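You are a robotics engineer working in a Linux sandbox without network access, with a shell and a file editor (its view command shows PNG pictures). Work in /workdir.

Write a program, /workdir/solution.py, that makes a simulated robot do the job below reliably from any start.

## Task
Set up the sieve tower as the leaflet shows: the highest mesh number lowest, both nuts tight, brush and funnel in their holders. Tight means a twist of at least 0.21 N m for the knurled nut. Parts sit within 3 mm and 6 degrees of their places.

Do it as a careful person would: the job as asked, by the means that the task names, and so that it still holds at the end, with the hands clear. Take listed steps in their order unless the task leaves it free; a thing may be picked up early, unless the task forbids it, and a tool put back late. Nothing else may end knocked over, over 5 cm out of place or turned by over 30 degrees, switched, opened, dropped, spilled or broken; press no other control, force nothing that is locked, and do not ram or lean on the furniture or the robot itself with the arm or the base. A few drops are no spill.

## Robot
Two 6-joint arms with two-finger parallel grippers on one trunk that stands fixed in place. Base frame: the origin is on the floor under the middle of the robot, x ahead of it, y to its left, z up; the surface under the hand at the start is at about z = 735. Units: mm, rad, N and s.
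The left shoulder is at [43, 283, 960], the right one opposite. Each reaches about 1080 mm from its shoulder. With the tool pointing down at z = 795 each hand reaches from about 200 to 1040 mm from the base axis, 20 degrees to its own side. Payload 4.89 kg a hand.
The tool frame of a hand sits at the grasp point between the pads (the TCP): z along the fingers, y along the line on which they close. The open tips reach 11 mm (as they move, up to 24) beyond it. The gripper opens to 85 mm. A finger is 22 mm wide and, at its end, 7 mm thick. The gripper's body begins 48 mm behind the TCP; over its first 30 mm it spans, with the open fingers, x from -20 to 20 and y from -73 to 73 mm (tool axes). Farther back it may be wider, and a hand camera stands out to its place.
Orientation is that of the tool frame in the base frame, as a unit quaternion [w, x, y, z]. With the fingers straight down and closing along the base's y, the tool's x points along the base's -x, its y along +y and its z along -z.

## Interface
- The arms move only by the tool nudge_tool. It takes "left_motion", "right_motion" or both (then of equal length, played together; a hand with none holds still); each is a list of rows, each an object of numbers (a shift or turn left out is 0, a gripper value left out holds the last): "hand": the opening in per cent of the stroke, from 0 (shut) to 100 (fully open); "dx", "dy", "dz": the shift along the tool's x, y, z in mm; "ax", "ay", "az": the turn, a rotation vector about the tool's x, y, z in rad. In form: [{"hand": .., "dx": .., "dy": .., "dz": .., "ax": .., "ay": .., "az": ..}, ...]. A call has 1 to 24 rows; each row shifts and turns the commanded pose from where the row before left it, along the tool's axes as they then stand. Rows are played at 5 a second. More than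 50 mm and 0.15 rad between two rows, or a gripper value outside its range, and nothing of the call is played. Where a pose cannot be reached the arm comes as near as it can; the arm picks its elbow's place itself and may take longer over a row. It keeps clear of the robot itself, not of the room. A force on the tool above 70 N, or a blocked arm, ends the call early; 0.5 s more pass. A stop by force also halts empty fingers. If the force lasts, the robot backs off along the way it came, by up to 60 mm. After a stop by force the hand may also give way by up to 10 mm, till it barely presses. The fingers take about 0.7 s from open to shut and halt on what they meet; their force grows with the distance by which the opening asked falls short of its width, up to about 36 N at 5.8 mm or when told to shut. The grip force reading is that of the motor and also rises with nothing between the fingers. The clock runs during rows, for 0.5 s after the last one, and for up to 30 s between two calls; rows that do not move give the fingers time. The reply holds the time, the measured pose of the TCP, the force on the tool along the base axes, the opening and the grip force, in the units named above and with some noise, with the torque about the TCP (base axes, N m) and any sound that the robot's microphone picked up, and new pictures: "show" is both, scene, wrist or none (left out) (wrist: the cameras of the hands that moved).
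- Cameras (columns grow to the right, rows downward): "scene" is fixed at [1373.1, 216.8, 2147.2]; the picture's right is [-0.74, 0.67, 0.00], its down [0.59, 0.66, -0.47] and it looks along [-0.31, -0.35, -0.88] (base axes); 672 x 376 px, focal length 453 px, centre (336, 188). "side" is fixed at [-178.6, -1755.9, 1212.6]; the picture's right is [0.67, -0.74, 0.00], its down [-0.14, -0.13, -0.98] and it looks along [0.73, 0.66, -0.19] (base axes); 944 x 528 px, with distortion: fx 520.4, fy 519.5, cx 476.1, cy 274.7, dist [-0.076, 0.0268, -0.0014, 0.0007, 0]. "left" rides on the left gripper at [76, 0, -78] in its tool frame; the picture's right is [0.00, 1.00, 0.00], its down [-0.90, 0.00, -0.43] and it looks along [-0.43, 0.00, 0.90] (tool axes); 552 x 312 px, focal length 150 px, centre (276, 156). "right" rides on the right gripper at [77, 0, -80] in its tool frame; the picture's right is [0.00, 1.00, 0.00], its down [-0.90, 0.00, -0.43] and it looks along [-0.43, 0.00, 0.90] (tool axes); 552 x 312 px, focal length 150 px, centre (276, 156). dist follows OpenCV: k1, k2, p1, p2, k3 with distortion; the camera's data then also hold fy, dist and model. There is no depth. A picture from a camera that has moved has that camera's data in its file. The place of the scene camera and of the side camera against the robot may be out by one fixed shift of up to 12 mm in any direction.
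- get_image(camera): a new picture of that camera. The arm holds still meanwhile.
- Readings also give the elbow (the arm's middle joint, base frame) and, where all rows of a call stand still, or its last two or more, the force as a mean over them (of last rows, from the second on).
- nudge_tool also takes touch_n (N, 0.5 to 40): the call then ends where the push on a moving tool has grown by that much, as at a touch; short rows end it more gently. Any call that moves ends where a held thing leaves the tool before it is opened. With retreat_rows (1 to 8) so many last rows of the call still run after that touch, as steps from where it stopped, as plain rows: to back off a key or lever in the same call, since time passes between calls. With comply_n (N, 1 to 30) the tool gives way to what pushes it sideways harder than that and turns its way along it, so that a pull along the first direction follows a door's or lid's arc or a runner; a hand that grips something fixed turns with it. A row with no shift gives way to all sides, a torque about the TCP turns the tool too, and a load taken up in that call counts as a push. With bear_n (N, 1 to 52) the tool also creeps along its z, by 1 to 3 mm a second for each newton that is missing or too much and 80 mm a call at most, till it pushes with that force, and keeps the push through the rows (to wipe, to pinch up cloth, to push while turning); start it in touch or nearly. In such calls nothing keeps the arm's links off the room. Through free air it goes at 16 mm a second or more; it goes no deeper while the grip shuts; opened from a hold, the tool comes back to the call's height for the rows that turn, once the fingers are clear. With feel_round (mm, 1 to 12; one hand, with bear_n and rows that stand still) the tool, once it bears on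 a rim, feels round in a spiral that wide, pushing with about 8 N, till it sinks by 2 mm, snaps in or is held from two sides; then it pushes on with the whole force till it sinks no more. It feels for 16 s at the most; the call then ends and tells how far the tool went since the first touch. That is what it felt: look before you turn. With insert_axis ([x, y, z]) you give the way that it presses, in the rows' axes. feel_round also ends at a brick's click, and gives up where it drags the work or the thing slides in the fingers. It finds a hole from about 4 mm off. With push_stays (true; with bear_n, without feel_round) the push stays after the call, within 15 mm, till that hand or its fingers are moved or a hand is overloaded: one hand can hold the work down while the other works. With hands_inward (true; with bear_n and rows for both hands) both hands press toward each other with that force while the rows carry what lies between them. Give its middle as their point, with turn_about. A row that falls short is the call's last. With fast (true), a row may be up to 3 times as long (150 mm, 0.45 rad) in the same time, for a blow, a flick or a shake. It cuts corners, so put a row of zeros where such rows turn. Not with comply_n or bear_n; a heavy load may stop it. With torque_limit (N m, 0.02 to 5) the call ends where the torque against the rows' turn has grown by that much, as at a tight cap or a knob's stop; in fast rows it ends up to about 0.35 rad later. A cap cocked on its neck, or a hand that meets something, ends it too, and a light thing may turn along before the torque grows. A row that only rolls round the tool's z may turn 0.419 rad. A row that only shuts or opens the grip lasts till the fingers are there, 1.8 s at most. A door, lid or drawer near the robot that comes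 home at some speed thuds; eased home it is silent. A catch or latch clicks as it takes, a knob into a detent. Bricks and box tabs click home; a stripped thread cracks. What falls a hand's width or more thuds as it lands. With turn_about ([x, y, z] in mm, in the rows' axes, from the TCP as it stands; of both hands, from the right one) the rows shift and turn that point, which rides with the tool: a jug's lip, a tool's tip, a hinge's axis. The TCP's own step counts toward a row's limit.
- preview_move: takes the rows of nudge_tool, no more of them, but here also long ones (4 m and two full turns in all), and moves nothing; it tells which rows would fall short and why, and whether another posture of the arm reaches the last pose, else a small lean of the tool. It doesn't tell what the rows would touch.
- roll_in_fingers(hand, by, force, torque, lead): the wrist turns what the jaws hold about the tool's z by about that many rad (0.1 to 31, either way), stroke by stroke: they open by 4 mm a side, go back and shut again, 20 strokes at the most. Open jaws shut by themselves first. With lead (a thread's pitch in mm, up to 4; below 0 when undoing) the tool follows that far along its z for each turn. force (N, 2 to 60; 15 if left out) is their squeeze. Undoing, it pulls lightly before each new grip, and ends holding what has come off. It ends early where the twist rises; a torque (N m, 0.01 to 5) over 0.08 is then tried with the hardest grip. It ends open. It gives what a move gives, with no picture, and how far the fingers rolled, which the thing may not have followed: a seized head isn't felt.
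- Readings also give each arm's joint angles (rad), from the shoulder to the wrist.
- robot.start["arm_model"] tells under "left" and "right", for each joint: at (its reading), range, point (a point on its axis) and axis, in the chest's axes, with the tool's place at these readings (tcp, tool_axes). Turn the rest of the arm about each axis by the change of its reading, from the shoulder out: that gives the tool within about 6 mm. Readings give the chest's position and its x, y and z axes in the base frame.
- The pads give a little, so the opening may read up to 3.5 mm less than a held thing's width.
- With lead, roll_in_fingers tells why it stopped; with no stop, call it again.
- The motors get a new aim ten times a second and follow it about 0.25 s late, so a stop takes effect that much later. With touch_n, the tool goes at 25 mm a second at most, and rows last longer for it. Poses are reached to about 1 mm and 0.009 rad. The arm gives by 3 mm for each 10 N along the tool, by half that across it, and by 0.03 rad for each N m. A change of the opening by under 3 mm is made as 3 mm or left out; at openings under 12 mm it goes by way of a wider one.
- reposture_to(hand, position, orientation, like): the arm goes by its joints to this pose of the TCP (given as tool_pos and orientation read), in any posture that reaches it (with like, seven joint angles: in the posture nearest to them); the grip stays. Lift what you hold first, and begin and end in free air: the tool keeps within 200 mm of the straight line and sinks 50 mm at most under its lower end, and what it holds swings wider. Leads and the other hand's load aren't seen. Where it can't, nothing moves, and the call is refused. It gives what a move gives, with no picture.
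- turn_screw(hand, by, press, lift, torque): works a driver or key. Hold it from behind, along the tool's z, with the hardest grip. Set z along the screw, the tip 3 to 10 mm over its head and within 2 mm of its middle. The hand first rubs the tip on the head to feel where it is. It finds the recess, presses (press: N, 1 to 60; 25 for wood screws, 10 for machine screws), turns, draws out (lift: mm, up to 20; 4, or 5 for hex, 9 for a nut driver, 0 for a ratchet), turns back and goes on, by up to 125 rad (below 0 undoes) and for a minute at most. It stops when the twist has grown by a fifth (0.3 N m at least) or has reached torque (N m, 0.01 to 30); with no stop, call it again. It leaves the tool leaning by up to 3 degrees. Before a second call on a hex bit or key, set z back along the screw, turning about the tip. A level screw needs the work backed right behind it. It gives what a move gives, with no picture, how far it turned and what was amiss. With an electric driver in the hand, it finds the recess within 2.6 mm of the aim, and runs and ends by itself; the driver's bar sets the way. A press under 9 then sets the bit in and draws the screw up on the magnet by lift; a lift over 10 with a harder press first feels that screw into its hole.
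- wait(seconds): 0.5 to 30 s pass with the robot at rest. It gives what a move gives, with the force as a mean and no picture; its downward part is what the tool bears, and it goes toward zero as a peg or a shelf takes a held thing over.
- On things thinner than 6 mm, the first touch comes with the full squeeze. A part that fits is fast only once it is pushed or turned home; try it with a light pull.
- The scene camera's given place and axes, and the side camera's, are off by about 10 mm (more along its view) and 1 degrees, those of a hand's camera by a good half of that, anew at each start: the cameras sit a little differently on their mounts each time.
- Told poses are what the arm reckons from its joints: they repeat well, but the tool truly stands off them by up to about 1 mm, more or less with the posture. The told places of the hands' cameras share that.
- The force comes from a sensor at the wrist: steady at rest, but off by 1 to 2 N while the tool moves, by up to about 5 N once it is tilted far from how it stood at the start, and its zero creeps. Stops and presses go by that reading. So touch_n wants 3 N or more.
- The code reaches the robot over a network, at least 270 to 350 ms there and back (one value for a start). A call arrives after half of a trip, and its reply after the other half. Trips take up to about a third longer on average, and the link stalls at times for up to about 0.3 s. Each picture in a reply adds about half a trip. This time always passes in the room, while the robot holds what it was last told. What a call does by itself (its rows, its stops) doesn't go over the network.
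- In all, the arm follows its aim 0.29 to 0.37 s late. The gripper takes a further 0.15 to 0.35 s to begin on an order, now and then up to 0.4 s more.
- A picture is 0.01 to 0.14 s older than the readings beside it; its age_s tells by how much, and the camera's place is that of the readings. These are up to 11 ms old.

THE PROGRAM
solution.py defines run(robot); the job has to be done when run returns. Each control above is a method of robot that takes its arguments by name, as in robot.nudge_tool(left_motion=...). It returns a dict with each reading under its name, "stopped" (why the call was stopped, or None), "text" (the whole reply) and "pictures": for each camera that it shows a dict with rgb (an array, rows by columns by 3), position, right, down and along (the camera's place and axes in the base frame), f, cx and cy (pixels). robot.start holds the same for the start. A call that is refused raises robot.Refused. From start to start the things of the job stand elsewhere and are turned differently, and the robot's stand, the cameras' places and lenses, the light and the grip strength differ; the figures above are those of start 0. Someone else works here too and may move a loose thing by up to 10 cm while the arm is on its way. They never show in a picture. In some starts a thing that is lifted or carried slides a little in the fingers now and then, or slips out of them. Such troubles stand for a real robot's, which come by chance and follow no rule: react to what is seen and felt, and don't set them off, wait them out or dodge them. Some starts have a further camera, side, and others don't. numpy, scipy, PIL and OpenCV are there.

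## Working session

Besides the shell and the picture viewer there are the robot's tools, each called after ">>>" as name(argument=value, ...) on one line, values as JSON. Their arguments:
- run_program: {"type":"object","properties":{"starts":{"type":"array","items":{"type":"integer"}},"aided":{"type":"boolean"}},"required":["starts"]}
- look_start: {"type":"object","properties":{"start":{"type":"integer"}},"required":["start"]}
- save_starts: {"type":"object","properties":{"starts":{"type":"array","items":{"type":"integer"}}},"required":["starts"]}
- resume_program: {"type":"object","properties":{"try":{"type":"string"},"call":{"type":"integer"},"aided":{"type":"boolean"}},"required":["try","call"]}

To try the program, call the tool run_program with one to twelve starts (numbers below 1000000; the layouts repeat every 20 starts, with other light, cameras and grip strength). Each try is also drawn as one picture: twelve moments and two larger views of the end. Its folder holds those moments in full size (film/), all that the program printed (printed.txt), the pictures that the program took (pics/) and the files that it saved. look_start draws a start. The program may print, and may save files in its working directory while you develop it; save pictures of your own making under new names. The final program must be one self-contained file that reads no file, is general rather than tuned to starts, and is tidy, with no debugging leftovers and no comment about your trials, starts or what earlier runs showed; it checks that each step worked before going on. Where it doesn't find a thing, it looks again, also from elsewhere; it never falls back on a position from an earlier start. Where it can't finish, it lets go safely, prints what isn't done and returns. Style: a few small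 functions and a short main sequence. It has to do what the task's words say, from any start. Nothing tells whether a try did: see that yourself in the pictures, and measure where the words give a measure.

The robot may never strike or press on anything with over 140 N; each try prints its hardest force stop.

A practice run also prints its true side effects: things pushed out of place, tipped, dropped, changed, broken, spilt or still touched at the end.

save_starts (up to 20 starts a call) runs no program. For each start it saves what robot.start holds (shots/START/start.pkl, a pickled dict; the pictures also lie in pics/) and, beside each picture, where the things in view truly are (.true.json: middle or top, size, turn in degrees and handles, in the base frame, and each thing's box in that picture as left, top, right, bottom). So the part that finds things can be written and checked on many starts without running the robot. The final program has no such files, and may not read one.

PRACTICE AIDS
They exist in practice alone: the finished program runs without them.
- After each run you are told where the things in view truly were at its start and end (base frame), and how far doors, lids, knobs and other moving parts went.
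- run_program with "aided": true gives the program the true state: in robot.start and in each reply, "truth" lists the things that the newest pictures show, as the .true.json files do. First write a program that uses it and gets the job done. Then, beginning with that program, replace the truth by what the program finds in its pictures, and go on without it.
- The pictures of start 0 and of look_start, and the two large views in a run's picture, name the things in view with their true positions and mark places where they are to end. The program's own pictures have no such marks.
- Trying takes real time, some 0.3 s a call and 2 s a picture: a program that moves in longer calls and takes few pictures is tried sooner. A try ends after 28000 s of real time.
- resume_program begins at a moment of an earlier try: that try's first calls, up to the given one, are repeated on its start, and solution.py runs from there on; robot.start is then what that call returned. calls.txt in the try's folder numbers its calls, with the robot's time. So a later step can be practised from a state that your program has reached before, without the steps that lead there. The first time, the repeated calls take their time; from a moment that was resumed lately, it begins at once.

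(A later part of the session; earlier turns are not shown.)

```bash
cd /workdir; cat src/b_vision.py
```

```text
# ---------------------------------------------------------------- pictures

STILL = np.zeros((1, 3))


class View:
    """A picture of a hand's camera, prepared for comparing it with outlines and colours."""

    def __init__(self, arm, picture):
        self.arm, self.rgb = arm, picture['rgb'].astype(np.float32) / 255
        self.focus, self.centre = picture['f'], np.array([picture['cx'], picture['cy']]) - .5
        axes = Rotation.from_matrix(np.stack([picture[k] for k in ('right', 'down', 'along')], 1))
        self.told = frame(picture['position'], axes.as_rotvec())
        self.lab = cv2.GaussianBlur(cv2.cvtColor(self.rgb, cv2.COLOR_RGB2Lab), (0, 0), .6)
        self.free = np.ones(self.rgb.shape[:2], np.float32)
        for block in gripper_blocks(arm.opening):
            covered = self.pixels(apply(inv(self.pose) @ arm.pose, block))
            cv2.fillConvexPoly(self.free, cv2.convexHull(covered.round().astype(np.int32)), 0)
        self.free = cv2.erode(self.free, np.ones((5, 5)))
        dx, dy = (cv2.Sobel(self.lab, cv2.CV_32F, i, 1 - i, scale=1 / 8) for i in (1, 0))
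        xx, xy, yy = ((a * b).sum(2) for a, b in ((dx, dx), (dx, dy), (dy, dy)))
        self.grain = np.dstack([(yy - xx) / (xx + yy + 4), -2 * xy / (xx + yy + 4), np.ones_like(xx)])
        self.grain *= self.free[..., None]
        self.masks = {}

    @property
    def pose(self):
        return inv(self.arm.board) @ self.told @ mount_frame(self.arm.mount)

    def pixels(self, points):
        """Where points of the camera's frame lie in the picture."""
        return self.centre + self.focus * points[..., :2] / np.maximum(points[..., 2:], 1)

    def strokes(self, to_camera, edges):
        """The edges' pixels and their directions in the picture."""
        pixels = self.pixels(apply(to_camera, edges[:, :3]))
        return pixels, unit(self.pixels(apply(to_camera, edges[:, :3] + edges[:, 3:] / 10)) - pixels)

    def under(self, image, points, shifts):
        """The image's values at the points, for each of their shifts."""
        points, shifts = apply(inv(self.pose), points), shifts @ self.pose[:3, :3]
        return sample(image, self.pixels(points.astype(np.float32) + shifts.astype(np.float32)[:, None]))

    def mask(self, colour):
        """For each pixel: whether it has the colour, and whether it is clear of the hand."""
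        if colour not in self.masks:
            hsv = cv2.cvtColor(self.rgb * self.arm.balance.astype(np.float32), cv2.COLOR_RGB2HSV)
            hsv[..., 0] = (hsv[..., 0] + 30) % 360 - 30
            low, high = np.transpose(colour)
            self.masks[colour] = np.dstack([((hsv >= low) & (hsv <= high)).all(2) * self.free, self.free])
        return self.masks[colour]


def mount_frame(mount):
    return frame(mount[:3], mount[3:] / 150)


def sample(image, pixels):
    flat = pixels.reshape(len(pixels), -1, 2).astype(np.float32)
    return cv2.remap(image, flat, None, cv2.INTER_LINEAR).reshape(pixels.shape[:-1] + image.shape[2:])


def nearest_edges(view, pixels, directions, reach):
    """Seeks across each stroke for the picture's edge. Gives its pixel, the normal and a weight."""
    normals = directions[:, ::-1] * [1, -1]
    steps = np.arange(-reach - 1, reach + 1.1, .5)
    across = pixels[:, None] + steps[:, None] * normals[:, None]
    colours = sum(sample(view.lab, across + along * directions[:, None]) for along in (-1, 0, 1)) / 3
    slope = norm(colours[:, 2:] - colours[:, :-2], axis=2)
    before, here, after, steps = slope[:, :-2], slope[:, 1:-1], slope[:, 2:], steps[2:-2]
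    peaks = here * (here >= before) * (here >= after)
    best = np.arange(len(pixels)), (peaks * np.exp(-1.4 * (steps / reach) ** 2)).argmax(1)
    fine = (before - after)[best] / (2 * (before - 2 * here + after)[best] - 1e-9)
    found = pixels + (steps[best[1]] + np.clip(fine, -.5, .5) / 2)[:, None] * normals
    usable = (sample(view.free, pixels) > .99) & (sample(view.free, found) > .99) & (peaks[best] > 1)
    return found, normals, usable * np.minimum(peaks[best] / 6, 1)


def fit_edges(views, edges_for, to_camera, values, stiffness, reaches):
    """Adjusts values, held to their first guess by stiffness, till the edges lie on the pictures'."""
    guess, count = values, len(values)
    for reach in reaches:
        matrix, pull = np.diag(stiffness) + np.eye(count) * .02, stiffness * (values - guess)
        for view in views:
            now = to_camera(view, values)
            edges = edges_for(inv(now)[:3, 3])
            pixels, directions = view.strokes(now, edges)
            found, normals, weights = nearest_edges(view, pixels, directions, reach)
            miss = ((pixels - found) * normals).sum(1)
            weights = weights / (1 + (4 * miss / reach) ** 2) ** 1.5
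            moved = [view.pixels(apply(to_camera(view, values + step), edges[:, :3])) for step in np.eye(count) / 100]
            slopes = ((np.array(moved) - pixels) * normals).sum(2) * 100
            matrix, pull = matrix + slopes * weights @ slopes.T, pull + slopes @ (weights * miss)
        values = values - np.linalg.solve(matrix, pull)
    return values


def edge_scores(view, pose, edges, shifts=STILL):
    """For each shift of the pose: how well the picture's edges run along these, and how many are in sight."""
    x, y = view.strokes(inv(view.pose) @ pose, edges)[1].T
    grain = view.under(view.grain, apply(pose, edges[:, :3]), shifts)
    return np.stack([(grain[..., 0] * (x * x - y * y) + grain[..., 1] * 2 * x * y).mean(1), grain[..., 2].mean(1)])


def likeness(part, views, pose, shifts=STILL):
    """For each shift of the pose: how much the pictures look like the part, up to about 1."""
    eyes = [(inv(pose) @ view.pose)[:3, 3] for view in views]
    coloured, seen = sum(view.under(view.mask(part.colour), apply(pose, skin(part.kind, eye)), shifts).mean(1).T
                         for view, eye in zip(views, eyes))
    enough = min(len(views), 2.5) * .6
    scores = np.minimum(.15 + 2 * coloured / np.maximum(seen, enough / 2), 1)
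    worth = scores >= min(.5, scores.max())
    along, seen = sum(edge_scores(view, pose, outline(part.kind, eye), shifts[worth]) for view, eye in zip(views, eyes))
    scores[worth] *= along / np.maximum(seen, enough)
    return scores * worth


def exactness(part, views, pose):
    """Like likeness for one pose, but stricter: only edges that lie on the outline count."""
    hits = seen = 0
    for view in views:
        pixels, directions = view.strokes(inv(view.pose) @ pose, outline(part.kind, (inv(pose) @ view.pose)[:3, 3]))
        found, _, weights = nearest_edges(view, pixels, directions, 1.5)
        hits += np.mean(np.sqrt(weights) * np.exp(-(norm(found - pixels, axis=1) / .8) ** 2))
        seen += np.mean(sample(view.free, pixels))
    return hits / max(seen, .4)


def merit(part, views, pose):
    return exactness(part, views, pose) + likeness(part, views, pose)[0] / 2


# How stiffly a fit holds the part's shifts and turns, each along and about its own x, y and z.
LOOSE, LEVEL = (0, 0, .02, .02, .02, 0), (0, 0, 1e6, 1e6, 1e6, 0)
ON_ROD, IN_HAND = (0, 0, .02, 1e6, 1e6, 0), (.1, 1e6, .1, 1e6, 3, 1e6)


def refined(part, views, pose, stiffness=LOOSE, reaches=(4, 3, 2.5, 2, 1.5, 1.5)):
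    """The pose, shifted and turned in the part's own frame till it fits the pictures."""
    centre, stiffness = frame(middle(part.kind)), np.array(stiffness, float)
    stiffness[3] += 1e6 * (part.kind is CLAMP)
    about, back = pose @ centre, inv(centre)
    cameras = {view: inv(view.pose) @ about for view in views}
    change = lambda values: frame(values[:3], values[3:] / 30) @ back
    values = fit_edges(views, lambda eye: outline(part.kind, eye), lambda view, v: cameras[view] @ change(v),
                       np.zeros(6), stiffness, reaches)
    return about @ change(values)


def resting_turns(kind):
    """The ways a part may lie: first the usual ones, then the others."""
    if kind is CLAMP:
        return around(0, 48, math.pi), around(.1, 72)
    if kind in (FUNNEL, BRUSH):
        return around(0, 1), around(kind.lying, 36) + around(math.pi, 1)
    if kind in (BUFFER, NUT):
        return around(0, 1), around(.7, 4) + around(math.pi / 2, 8, math.pi)
    return around(0, 1), around(.43, 8) + around(math.pi, 1) + around(math.pi / 2, 12)


def candidates(part, views, turns, centres, half, step, others=(), keep=4):
    """The likeliest poses of the part, resting in one of the turns, in squares round the centres."""
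    grid = np.array(list(itertools.product(np.arange(-half, half + 1, step), repeat=2)), float)
    found, body = [], hull(part.kind)
    for turn, centre in itertools.product(turns, centres):
        turn = turn @ frame(-middle(part.kind))
        turned = apply(turn, body)
        lowest = turned[:, 2].min()
        foot = turned[turned[:, 2] < lowest + 1, :2].mean(0)
        pose = frame((*centre, BOARD[5] - lowest)) @ turn
        shifts = np.column_stack([grid, ground(grid + centre + foot) - BOARD[5]])
        scores = likeness(part, views, pose, shifts)
        for place, radius in others:
            scores[norm(grid + centre - place, axis=1) < radius] = -1
        found.append((scores.max(), frame(shifts[scores.argmax()]) @ pose))
    return [refined(part, views, pose, LEVEL if abs(pose[2, 2]) > .999 else LOOSE)
            for _, pose in sorted(found, key=lambda f: -f[0])[:keep]]


def oddness(kind, pose):
    """How many things speak against a loose part resting like this."""
    points = apply(pose, hull(kind))
    gap = (points[:, 2] - ground(points, -2)).min()
    leans, on_step = .02 < tilt_of(pose) < 1.2, np.ptp(ground(points, 2)) > 0
    return sum([abs(gap) > 3.5, leans and not on_step, tilt_of(pose) > 2.6, leans and tilt_of(pose) < .2])


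def examine(part, views, centre):
    """The pose near the centre that explains the pictures best."""
    usual, unusual = resting_turns(part.kind)
    poses = candidates(part, views, usual, [centre], 16, 2) + candidates(part, views, unusual, [centre], 16, 2, keep=7)
    return max(poses, key=lambda pose: merit(part, views, pose) - .12 * oddness(part.kind, pose)
               - .03 * (tilt_of(pose) > .02))


def examine_goal(part, views):
    """The pose in its seat, or caught above it, that explains the pictures best."""
    goal, across = part.goal, range(-16, 17, 2)
    shifts = np.array(list(itertools.product(across, across, range(0, int(part.kind.depth) + 9, 2))), float)
    starts = [shifts[likeness(part, views, goal, shifts).argmax()]] + [UP * height for height in (0, 4, 8, 12)]
    stiffness = ON_ROD if part.kind in (BUFFER, NUT) else LOOSE
    poses = [refined(part, views, frame(shift) @ goal, stiffness) for shift in starts]
    return max(poses, key=lambda pose: merit(part, views, pose) - .015 * min(norm((pose - goal)[:3, 3]), 5))


def rough_stand(views):
    """The match and the pose (base frame) of the dark blue plate on the brown board."""
    xs, ys = np.arange(150, 1150, 4.), np.arange(-600, 700, 4.)
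    floor = np.stack([*np.meshgrid(xs, ys, indexing='ij'), np.full((len(xs), len(ys)), 757.)], -1)
    patch = np.stack(np.meshgrid(np.arange(-140, 101, 4.), np.arange(-180, 181, 4.), [0], indexing='ij'), -1)[:, :, 0]
    best = 0, None
    for view in views:
        pixels = view.pixels(apply(inv(view.told), floor))
        yellowness = sample(view.lab[..., 2], pixels)
        for yaw in np.arange(-.4, .41, .05):
            template = np.where(inside(PLATE, apply(yawed(-yaw), patch)), -1, 1).astype(np.float32)
            _, match, _, (j, i) = cv2.minMaxLoc(cv2.matchTemplate(yellowness, template, cv2.TM_CCOEFF_NORMED))
            if match > best[0]:
                best = match, frame((xs[i] + 140, ys[j] + 180, 0), (0, 0, yaw))
    return best


def shifted(values):
    """A fit's three shifts and its turn about the upright, as a pose."""
    return frame(values[:3], (0, 0, values[3] / 200))


def fit_camera(arm, views):
    """Fits the board's place and the camera's seat on the hand. Gives how well they then fit."""
    def to_camera(view, values):
        return inv(view.told @ mount_frame(values[4:])) @ board @ shifted(values)

    board, mount, stiffness, fits = arm.board, arm.mount, np.array([0, 0, 10, 0] + [.02] * 6), []
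    for dx, dy in itertools.product((0, -9, 9), repeat=2):
        values = np.r_[dx, dy, 0, 0, mount]
        for detail, reaches in ((False, (9, 8, 7, 6, 5, 4, 3)), (True, (3, 2, 2, 1.5, 1.5))):
            values = fit_edges(views, lambda eye: stand_edges(eye, detail, True), to_camera, values, stiffness, reaches)
        arm.board, arm.mount = board @ shifted(values), values[4:]
        fits.append((stand_likeness(views, np.eye(4)), arm.board, arm.mount))
    quality, arm.board, arm.mount = max(fits, key=lambda fit: fit[0])
    return quality


def fit_stand(views, stand):
    """The stand's pose on the board that fits the views best, sought round the given one."""
    fits = [fit_edges(views, stand_edges, lambda view, values: inv(view.pose) @ stand @ shifted(values),
                      np.array([dx, dy, 0, turn]), np.array([0, 0, 1e6, 0]), (6, 5, 4, 3, 2, 2, 1.5, 1.5, 1.5))
            for dx, dy, turn in itertools.product((0., -9, 9), repeat=3) if dx * dy == 0]
    return max((stand @ shifted(values) for values in fits), key=lambda pose: stand_likeness(views, pose))


def stand_likeness(views, stand):
    scores = []
    for view in views:
        edges = np.vstack([box_edges(box, (inv(stand) @ view.pose)[:3, 3], 6) for box in (PLATE, LABEL)])
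        along, seen = edge_scores(view, stand, edges)[:, 0]
        scores.append(along / max(seen, .3))
    return np.mean(scores)


def white_balance(views):
    """The gains that give the board its known colour."""
    spots = np.array(list(itertools.product(range(-190, 110, 15), range(-390, 390, 15), [BOARD[5]])), float)
    colours = []
    for view in views:
        pixels = view.pixels(apply(inv(view.pose), spots[~inside(PLATE, spots, 20)]))
        colours.append(sample(view.rgb, pixels)[sample(view.free, pixels) > .99])
    return BOARD_RGB / np.median(np.vstack(colours), 0)
```

```bash
cd /workdir; cat src/c_arm.py; sed -n 1,260p src/d_job.py
```

```text
# ---------------------------------------------------------------- the arms

def angles_of(tool):
    """The lean (a level rotation vector) and the yaw that together turn DOWN into the tool's pose."""
    lean = unit(np.cross(tool[:3, 2], UP)) * tilt_of(tool @ DOWN)
    level = frame(turn=-lean) @ tool @ DOWN
    return np.array([*lean[:2], math.atan2(level[1, 0], level[0, 0])])


def between(start, end, step):
    """Tool poses from start to end, at most step apart. The wrist never winds past half a turn."""
    a, b = (np.r_[pose[:3, 3], angles_of(pose)] for pose in (start, end))
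    count = int(max(norm((b - a)[:3]) / step, norm((b - a)[3:]) / .1)) + 2
    return [frame(v[:3], (*v[3:5], 0)) @ yawed(v[5]) @ DOWN for v in np.linspace(a, b, count)]


def change_between(start, end):
    """The shift and the turn from one pose to another, in the axes of the first."""
    change = inv(start) @ end
    return np.r_[change[:3, 3], Rotation.from_matrix(change[:3, :3]).as_rotvec()]


def aimed(place, yaw=0, pitch=0):
    return frame(place) @ yawed(yaw) @ pitched(pitch) @ DOWN


class Arm:
    """One arm, with its own reckoning of where the board is and how its camera sits."""

    def __init__(self, robot, name, side):
        self.robot, self.name, self.side, self.reply = robot, name, side, robot.start
        self.shoulder = np.add(robot.start['chest position'], robot.start['arm_model'][name]['point'][0])
        self.board, self.mount, self.balance = np.eye(4), np.zeros(6), np.ones(3)
        self.part, self.held = None, None     # what it holds, and its pose in the tool frame
        self.failures = []                    # the tool's poses at which the present step went wrong

    @property
    def pose(self):
        turn = Rotation.from_quat(np.roll(self.reply[f'{self.name}_orientation'], -1))
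        return inv(self.board) @ frame(self.reply[f'{self.name}_tool_pos'], turn.as_rotvec())

    @property
    def opening(self):
        return self.reply[f'{self.name}_gripper_width']

    def wrist(self, tool):
        """Where the three wrist joints would be, and how far the arm would stretch."""
        shoulder, last = apply(inv(self.board), self.shoulder), apply(tool, -242 * UP)
        x, y, _ = last - shoulder
        heading = math.atan2(y, x) + self.side * math.asin(min(1, 134 / math.hypot(x, y)))
        outward = self.side * np.array([-math.sin(heading), math.cos(heading), 0])
        second = last + 100 * self.side * unit(np.cross(outward, tool[:3, 2]))
        first = second + 127 * outward
        return np.array([first, second, last]), norm(first - shoulder)

    def reaches(self, tool):
        return 170 < self.wrist(tool)[1] < 808

    def within_reach(self, tool):
        """The pose, drawn towards the shoulder as far as need be."""
        inward = unit((apply(inv(self.board), self.shoulder) - tool[:3, 3]) * [1, 1, 0])
        poses = (frame(inward * shift) @ tool for shift in range(0, 400, 10))
        return next((pose for pose in poses if self.reaches(pose)), tool)

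    def play(self, rows, **options):
        """Plays the rows. Tells whether a touch ended them."""
        for first in range(0, len(rows), 24):
            self.reply = self.robot.nudge_tool(**{f'{self.name}_motion': rows[first:first + 24]}, **options)
            stop = self.reply['stopped']
            if stop and any(word in stop for word in ('left the tool', 'passed its limit', 'blocked')):
                raise Trouble(stop)
            if stop:
                return True
        return False

    def move(self, target, step=45, **options):
        path = between(self.pose, target, step)
        return self.play([dict(zip(('dx', 'dy', 'dz', 'ax', 'ay', 'az'), change_between(a, b).tolist()))
                          for a, b in zip(path, path[1:])], **options)

    def ease(self, target, step=12):
        """Moves slowly and stops at a touch. One touch may be the sensor's error; a second is not."""
        if all(self.move(target, size, touch_n=5) for size in (step, 4)):
            raise Trouble('something is in the way')

    def settle(self, target):
        """Takes out what a move left of its error."""
        for _ in range(4):
            error = change_between(self.pose, target)
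            if norm(error[:3]) < .35 and norm(error[3:]) < .003:
                break
            self.move(target, 5)
        if norm(change_between(self.pose, target)[:3]) > 2:
            raise Trouble('the hand did not get where it was sent')

    def open(self, width):
        self.play([{'hand': min(100, width / .85)}])
        self.part = None

    def look(self):
        return View(self, self.robot.get_image(camera=self.name)['pictures'][self.name])


# ---------------------------------------------------------------- keeping clear of things

CAMERA = np.array([77, 0, -80])
CAMERA_AND_WRIST = [corners(box) for box in ((20, 100, -22, 22, -110, -58), (-50, -20, -22, 22, -105, -72),
                                             (-40, 40, -40, 40, -240, -85))]
STAND_POINTS = np.vstack(
    [circle(8 if z < 915 else 4, (0, y, z))[::2] for y in (-ROD_Y, ROD_Y) for z in np.arange(ROD_TOP, 765, -12.3)]
    + [circle(10.5, (HOLDER_X, y, z)) for y in (-HOLDER_Y, HOLDER_Y) for z in (777, HOLDER_TOP)])[:, :3]
SOCKET_POINTS = np.vstack([circle(13, (*place, z)) for place in SOCKETS for z in (761, 775)])[:, :3]


def room_gap(points):
    """How far the points are from the ground, the wall and the leaning leaflet."""
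    x, y, z = np.moveaxis(points, -1, 0)
    return np.min([z - ground(points), WALL_Y - y, (LEAFLET_X - x) * .87 + (z - TABLE_TOP) * .5], 0)


class Space:
    """Tells how near an arm's hand, and what it holds, would come to the room and the obstacles' points."""

    def __init__(self, arm, points, opening, load=()):
        self.arm, self.points = arm, points
        self.blocks = np.array([*gripper_blocks(opening), *CAMERA_AND_WRIST, *load])
        self.faces = np.array([ConvexHull(block).equations for block in self.blocks], np.float32)
        self.slack = np.r_[.5, .5, np.full(len(self.blocks) - 2, 4), 75, 60, 60]

    def gaps(self, tool):
        """The room that is left round each block of the hand and each wrist joint."""
        local, joints = apply(inv(tool), self.points).astype(np.float32), self.arm.wrist(tool)[0]
        local = local[norm(local[:, :2], axis=1) < 140]
        to_points = (self.faces[..., :3] @ local.T + self.faces[..., 3:]).max(1).min(1, initial=99)
        return np.r_[np.minimum(to_points, room_gap(apply(tool, self.blocks)).min(1)),
                     np.minimum(cdist(joints, self.points).min(1), room_gap(joints))] - self.slack

    def strain(self, tool):
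        """How awkward it is to come straight down to this pose; infinite where it cannot be done."""
        *lean, yaw = angles_of(tool)
        top = max(1000 * inside(PLATE, tool[:3, 3], 10) - tool[2, 3], 35)
        if (abs(yaw) > 2.15 or norm(lean) > 1.15 or abs(tool[2, 1]) > .2 or self.arm.side * tool[1, 3] < -130
                or not self.arm.reaches(raised(tool, top))):
            return math.inf
        gaps = np.min([self.gaps(raised(tool, height)) for height in (0, 20, 50, 90, 140)], 0)
        if gaps.min() < 0:
            return math.inf
        repeats = sum(norm((tool - old)[:2, 3]) < 25 and norm((tool - old)[:3, :3]) < .5 for old in self.arm.failures)
        return ((np.maximum(14 - gaps, 0) ** 2).sum() / 40 + abs(yaw) + 6 * norm(lean) + 15 * abs(tool[2, 1])
                + 8 * repeats)

    def cover(self, tool, place):
        """How much taller things stand in the way when the hand's camera looks at the place."""
        rays = self.points[self.points[:, 2] > place[2] + 25] - place
        return max(0, 20 - norm(np.cross(rays, unit(apply(tool, CAMERA) - place)), axis=1).min(initial=20)) / 2

    def clear_height(self, tool, lowest):
        """The least height at which the hand passes safely here."""
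        for height in np.arange(lowest, 1130, 30):
            if self.gaps(raised(tool, height - tool[2, 3])).min() > 12:
                return height
        return max(lowest, 1040)

# ---------------------------------------------------------------- getting about

class Cell:
    """The two arms, the stand and the parts."""

    def __init__(self, robot):
        self.arms = [Arm(robot, 'left', 1), Arm(robot, 'right', -1)]
        self.robot, self.stand, self.parts, self.working = robot, np.eye(4), parts_in_order(), None

    def besides(self, part):
        return [other for other in self.parts if other is not part and other.pose is not None]

    def obstacles(self, but=None):
        """Points on everything that a hand has to keep clear of."""
        return np.vstack([SOCKET_POINTS, apply(self.stand, STAND_POINTS)]
                         + [apply(part.pose, hull(part.kind)) for part in self.besides(but)])

    def use(self, arm):
        """Takes the other arm out of this one's way."""
        other = self.working
        if other not in (None, arm):
            place = apply(inv(other.board), other.shoulder)[0] + 340, other.side * 340, 1020
            travel(self, other, aimed(place))
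        self.working = arm


def travel(cell, arm, target):
    """Brings the hand to the target, over whatever is in the way. A load stays as low as it safely can."""
    cell.use(arm)
    load, lowest = [], 880
    if arm.part:
        body = hull(arm.part.kind)
        load = [apply(arm.held, corners(np.ravel([body.min(0), body.max(0)], 'F')))]
        lowest = 790 + arm.pose[2, 3] - apply(arm.pose @ arm.held, body)[:, 2].min()
    space, path = Space(arm, cell.obstacles(arm.part), arm.opening, load), between(arm.pose, target, 14)
    needed = maximum_filter1d([space.clear_height(pose, lowest) for pose in path], 7)
    needed = np.minimum(np.maximum.accumulate(needed), np.maximum.accumulate(needed[::-1])[::-1])
    heights = np.maximum(needed, min(arm.pose[2, 3], target[2, 3]))
    for height, leg in itertools.groupby(zip(heights[1:], path[1:]), key=lambda stop: stop[0]):
        end = list(leg)[-1][1]
        change_height(arm, height)
        arm.move(raised(end, height - end[2, 3]), 25 if load else 45)
    if norm(arm.pose[:2, 3] - target[:2, 3]) > 15:
        arm.ease(raised(target, max(0, arm.pose[2, 3] - target[2, 3] - 30)))
    change_height(arm, target[2, 3])


def change_height(arm, height):
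    rise = height - arm.pose[2, 3]
    if rise < -2:
        arm.ease(raised(arm.pose, rise))
    elif rise > 2:
        arm.move(raised(arm.pose, rise), 25)


def look_from(cell, arm, tool):
    travel(cell, arm, arm.within_reach(tool))
    return arm.look()


# ---------------------------------------------------------------- finding things

def find_stand(arm):
    """Looks down from high up, from several places if need be, till the stand is seen."""
    for x, y in ((480, 200), (650, 200), (560, 50), (380, 100)):
        arm.move(aimed((x, arm.side * y, 1130), 0, .3))
        match, stand = rough_stand([arm.look()])
        if match > .5:
            return stand
    raise Trouble('the stand was not found')


def calibrate(cell, arm):
    """Measures the board's place and the camera's seat from pictures of the stand."""
    s, views = arm.side, []
    high = [(-60, 60, 1120, 0, .2), (0, 0, 990, 0, 0), (0, 20, 990, 1.5, 0), (-30, 60, 990, -.75, .3),
            (0, 20, 990, -1.5, 0), (-130, 100, 990, -.6, -.3)]
    low = [(-130, 100, 880, -.6, -.3), (-130, 0, 880, 0, -.4), (-115, -30, 850, .5, -.45)]
    for stops in (high, low):
        views += [look_from(cell, arm, aimed((x, s * y, z), s * yaw, pitch)) for x, y, z, yaw, pitch in stops]
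        if fit_camera(arm, views) < .5:
            raise Trouble('the stand could not be measured')
    arm.balance = white_balance(views)


def nearest(views, place):
    return sorted(views, key=lambda view: norm(view.pose[:2, 3] - place[:2]))[:4]


def search(cell, part, views):
    """The likeliest pose of the part where no other one is known to be, with its score."""
    taken = [(centre_of(p)[:2], min(p.kind.width, 30) * .8) for p in cell.besides(part)]
    taken += [(place, 20) for place in [(0, 0), *part.misses[-3:]]]
    usual, unusual = resting_turns(part.kind)
    best = -math.inf, None
    for turns, handicap in ((usual, 0), (unusual[::2], .1)):
        for tile in itertools.product((-192, -64, 64), range(-384, 385, 128)) if best[0] < .65 else ():
            near = nearest(views, np.array(tile))
            pose, = candidates(part, near, turns, [tile], 64, 4, taken, keep=1)
            if all(norm(apply(pose, middle(part.kind))[:2] - place) > radius * .8 for place, radius in taken):
                score = likeness(part, near, pose)[0] - handicap - .1 * oddness(part.kind, pose)
                best = max(best, (score, pose), key=lambda found: found[0])
    return best


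def share_out(cell, views):
    """Finds all loose parts in the views. Where two claim the same thing, the better match gets it."""
    loose = [part for part in cell.parts if not part.placed]
    for part in loose:
        part.pose = None
    claims = {part: search(cell, part, views) for part in loose}
    while claims:
        part = max(claims, key=lambda part: claims[part][0] * (2 if part.kind is SIEVE else 1))    # by its colour
        part.pose = claims.pop(part)[1]
        for rival, (_, pose) in claims.items():
            if norm(apply(pose, middle(rival.kind))[:2] - centre_of(part)[:2]) < min(part.kind.width, 30) * .8:
                claims[rival] = search(cell, rival, views)


def survey(cell):
    """Looks over the whole board and finds the loose parts."""
    views = []
    for arm in sorted(cell.arms, key=lambda arm: arm is not cell.working):
        views += [look_from(cell, arm, aimed((x, arm.side * y, 1000), 0, .2))
                  for x, y in ((-160, 130), (0, 130), (0, 300), (-160, 300))]
    share_out(cell, views)


def close_views(cell, part):
    """Two near pictures of the part, from different sides."""
    centre, options = centre_of(part), []
    for arm in cell.arms:
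        space, others = Space(arm, cell.obstacles(), arm.opening), Space(arm, cell.obstacles(part), arm.opening)
        for yaw, pitch, away in itertools.product(np.arange(-2, 2.1, .4), (0, -.3, .3, -.6), (75, 130, 220)):
            tool = aimed(centre, yaw, pitch) @ frame(-away * UP)
            strain = (space.strain(tool) + others.cover(tool, centre) + away / 20
                      + 3 * (arm is not cell.working) - arm.side * centre[1] / 30)
            options.append((strain, arm, tool, unit(apply(tool, CAMERA) - centre)))
    strain, arm, first, ray = min(options, key=lambda o: o[0])
    if strain == math.inf:
        return []
    second = min((o for o in options if o[1] is arm), key=lambda o: o[0] - 12 * min(norm(o[3] - ray), .7))[2]
    return [look_from(cell, arm, tool) for tool in (first, second)]


def follow_stand(cell, views):
    """Measures the stand again, since it may have been pushed over the board."""
    stand = fit_stand(views, cell.stand)
    if stand_likeness(views, stand) > max(stand_likeness(views, cell.stand) + .02, .5):
        for part in cell.parts:
            part.goal = stand @ inv(cell.stand) @ part.goal
            part.pose = part.goal if part.placed else part.pose
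        cell.stand = stand


def recognise(cell, part, views):
    """The part's pose in the views, near where it was last seen; None if it is not there."""
    centre = centre_of(part)[:2]
    if norm(centre - part.goal[:2, 3]) < 25:
        follow_stand(cell, views)
        pose = examine_goal(part, views)
        if likeness(part, views, pose)[0] > part.kind.sure:
            return pose
    pose = examine(part, views, centre)
    return pose if likeness(part, views, pose)[0] > part.kind.sure else None


def locate(cell, part):
    """Measures the part's pose from near by. Where it is not as last seen, looks for it anew."""
    for attempt in range(9):
        if part.pose is None and attempt % 4 == 2:
            part.pose = part.goal
        elif part.pose is None:
            survey(cell)
        views = close_views(cell, part)
        pose = recognise(cell, part, views) if views else None
        if pose is not None:
            keep_face = part.kind is NUT and pose[:3, 2] @ part.pose[:3, 2] < -.5     # its faces look alike
            part.pose, part.misses = pose @ flipped(NUT) if keep_face else pose, []
            return True
        cell.working.failures.append(cell.working.pose)
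        part.misses.append(centre_of(part)[:2])
        part.pose = None
    return False


# ---------------------------------------------------------------- choosing a grasp

def grasp_for(kind, pitch, tilt, along):
    """The tool's pose in the frame of a part that stands, lies or is upside down, as its tilt says."""
    height = np.mean(kind.band) if 1 < tilt < 2.1 else kind.band[0] + 11 * abs(math.sin(pitch)) + 9 * math.cos(pitch)
    grasp = aimed((height + along) * UP, 0, pitch) @ frame((9 - tip_reach(kind.width)) * UP)
    return grasp if tilt < 2.1 else frame(sum(kind.band) * UP) @ pitched(math.pi) @ grasp


def off_ground(tool, kind):
    """The pose, raised as far as keeps the fingers off the ground."""
    tips = np.vstack([gripper_blocks(kind.width + more)[:2, :4] for more in (0, 16)])
    away = np.sign(tips) * [0, .5, 0] - UP        # the fingers grow thicker towards the hand
    pads = apply(tool, np.array([tips + away * back for back in range(0, 30, 4)]))
    return raised(tool, max(0, (ground(pads, 2) + 2 - pads[..., 2]).max()))


def easiest_hold(space, kind, pose, grasp, spare=0):
    """Of the turns that leave a part at this pose the same, the easiest to grasp: its strain and pose."""
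    flips = [np.eye(4)] + [flipped(kind)] * kind.two_way
    level = math.atan2(pose[2, 1], pose[2, 0]) if norm(pose[2, :2]) > .05 and kind is not CLAMP else 0
    options, centre = [], apply(pose, middle(kind))
    for flip, angle in itertools.product(flips, np.arange(0, 6.2, math.pi / (1 if kind is CLAMP else 12))):
        turned = pose @ yawed(level + angle) @ flip
        tool = off_ground(turned @ grasp, kind)
        rise = (tool - turned @ grasp)[2, 3]
        strain = space.strain(tool) + space.cover(tool, centre) if rise < kind.leeway + spare else math.inf
        options.append((strain + 2 * rise, turned))
    return min(options, key=lambda o: o[0])


def plan(cell, part, start, end, pitches):
    """The arm, the part's turn and the grasp that bring it most easily from start to end; None if none can."""
    ways = []
    for arm in cell.arms:
        space = Space(arm, cell.obstacles(part), part.kind.width + 16)
        for pitch, along in itertools.product(pitches, (0, -5, 5) if 1 < tilt_of(start) < 2.1 else (0,)):
            grasp = grasp_for(part.kind, pitch, tilt_of(start), along)
            strain, turned = easiest_hold(space, part.kind, start, grasp)
            if strain < math.inf:
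                strain += easiest_hold(space, part.kind, end, grasp)[0] + abs(along) - arm.side * start[1, 3] / 30
                ways.append((strain, arm, turned, grasp))
    best = min(ways, key=lambda way: way[0], default=[math.inf])
    return best[1:] if best[0] < math.inf else None


def free_places(cell, part, turns):
    """Poses in which the part could be set on the board, those before the stand first."""
    points, body = cell.obstacles(), hull(part.kind)
    spots = itertools.product(range(-140, 60, 45), range(-315, 316, 45), [0])
    for spot, turn in itertools.product(sorted(spots, key=lambda spot: math.dist(spot, (-140, 0, 0))), turns):
        pose = frame(spot) @ turn @ frame(-middle(part.kind))
        filled = apply(pose, body)
        if (inside(BOARD, filled, -15).all() and not inside(PLATE, filled, 20).any()
                and cdist(filled[:, :2], points[:, :2]).min() > 30):
            yield raised(pose, BOARD[5] - filled[:, 2].min())


def next_move(cell, part):
    """Where to bring the part and how: to its goal if one sure grasp does that, else to a free place first."""
    kind, goal, tilt = part.kind, part.goal, tilt_of(part.pose)
    slender = kind in (FUNNEL, BRUSH)
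    way = (slender or tilt < .12) and plan(cell, part, part.pose, goal, kind.pitches)
    if way:
        return goal, way
    if not plan(cell, part, part.pose, part.pose, ANY_PITCH):
        return None
    if tilt > 2.1:                    # upside down: first on its side
        turns, last_stop = around(math.pi / 2, 8), False
    elif tilt > 1 and not slender:    # on its side: set down at a slant, it falls on its foot
        turns, last_stop = around(.7, 8), False
    else:
        turns, last_stop = [yawed(math.pi / 2)] + around(kind.lying, 6) * slender, True
```

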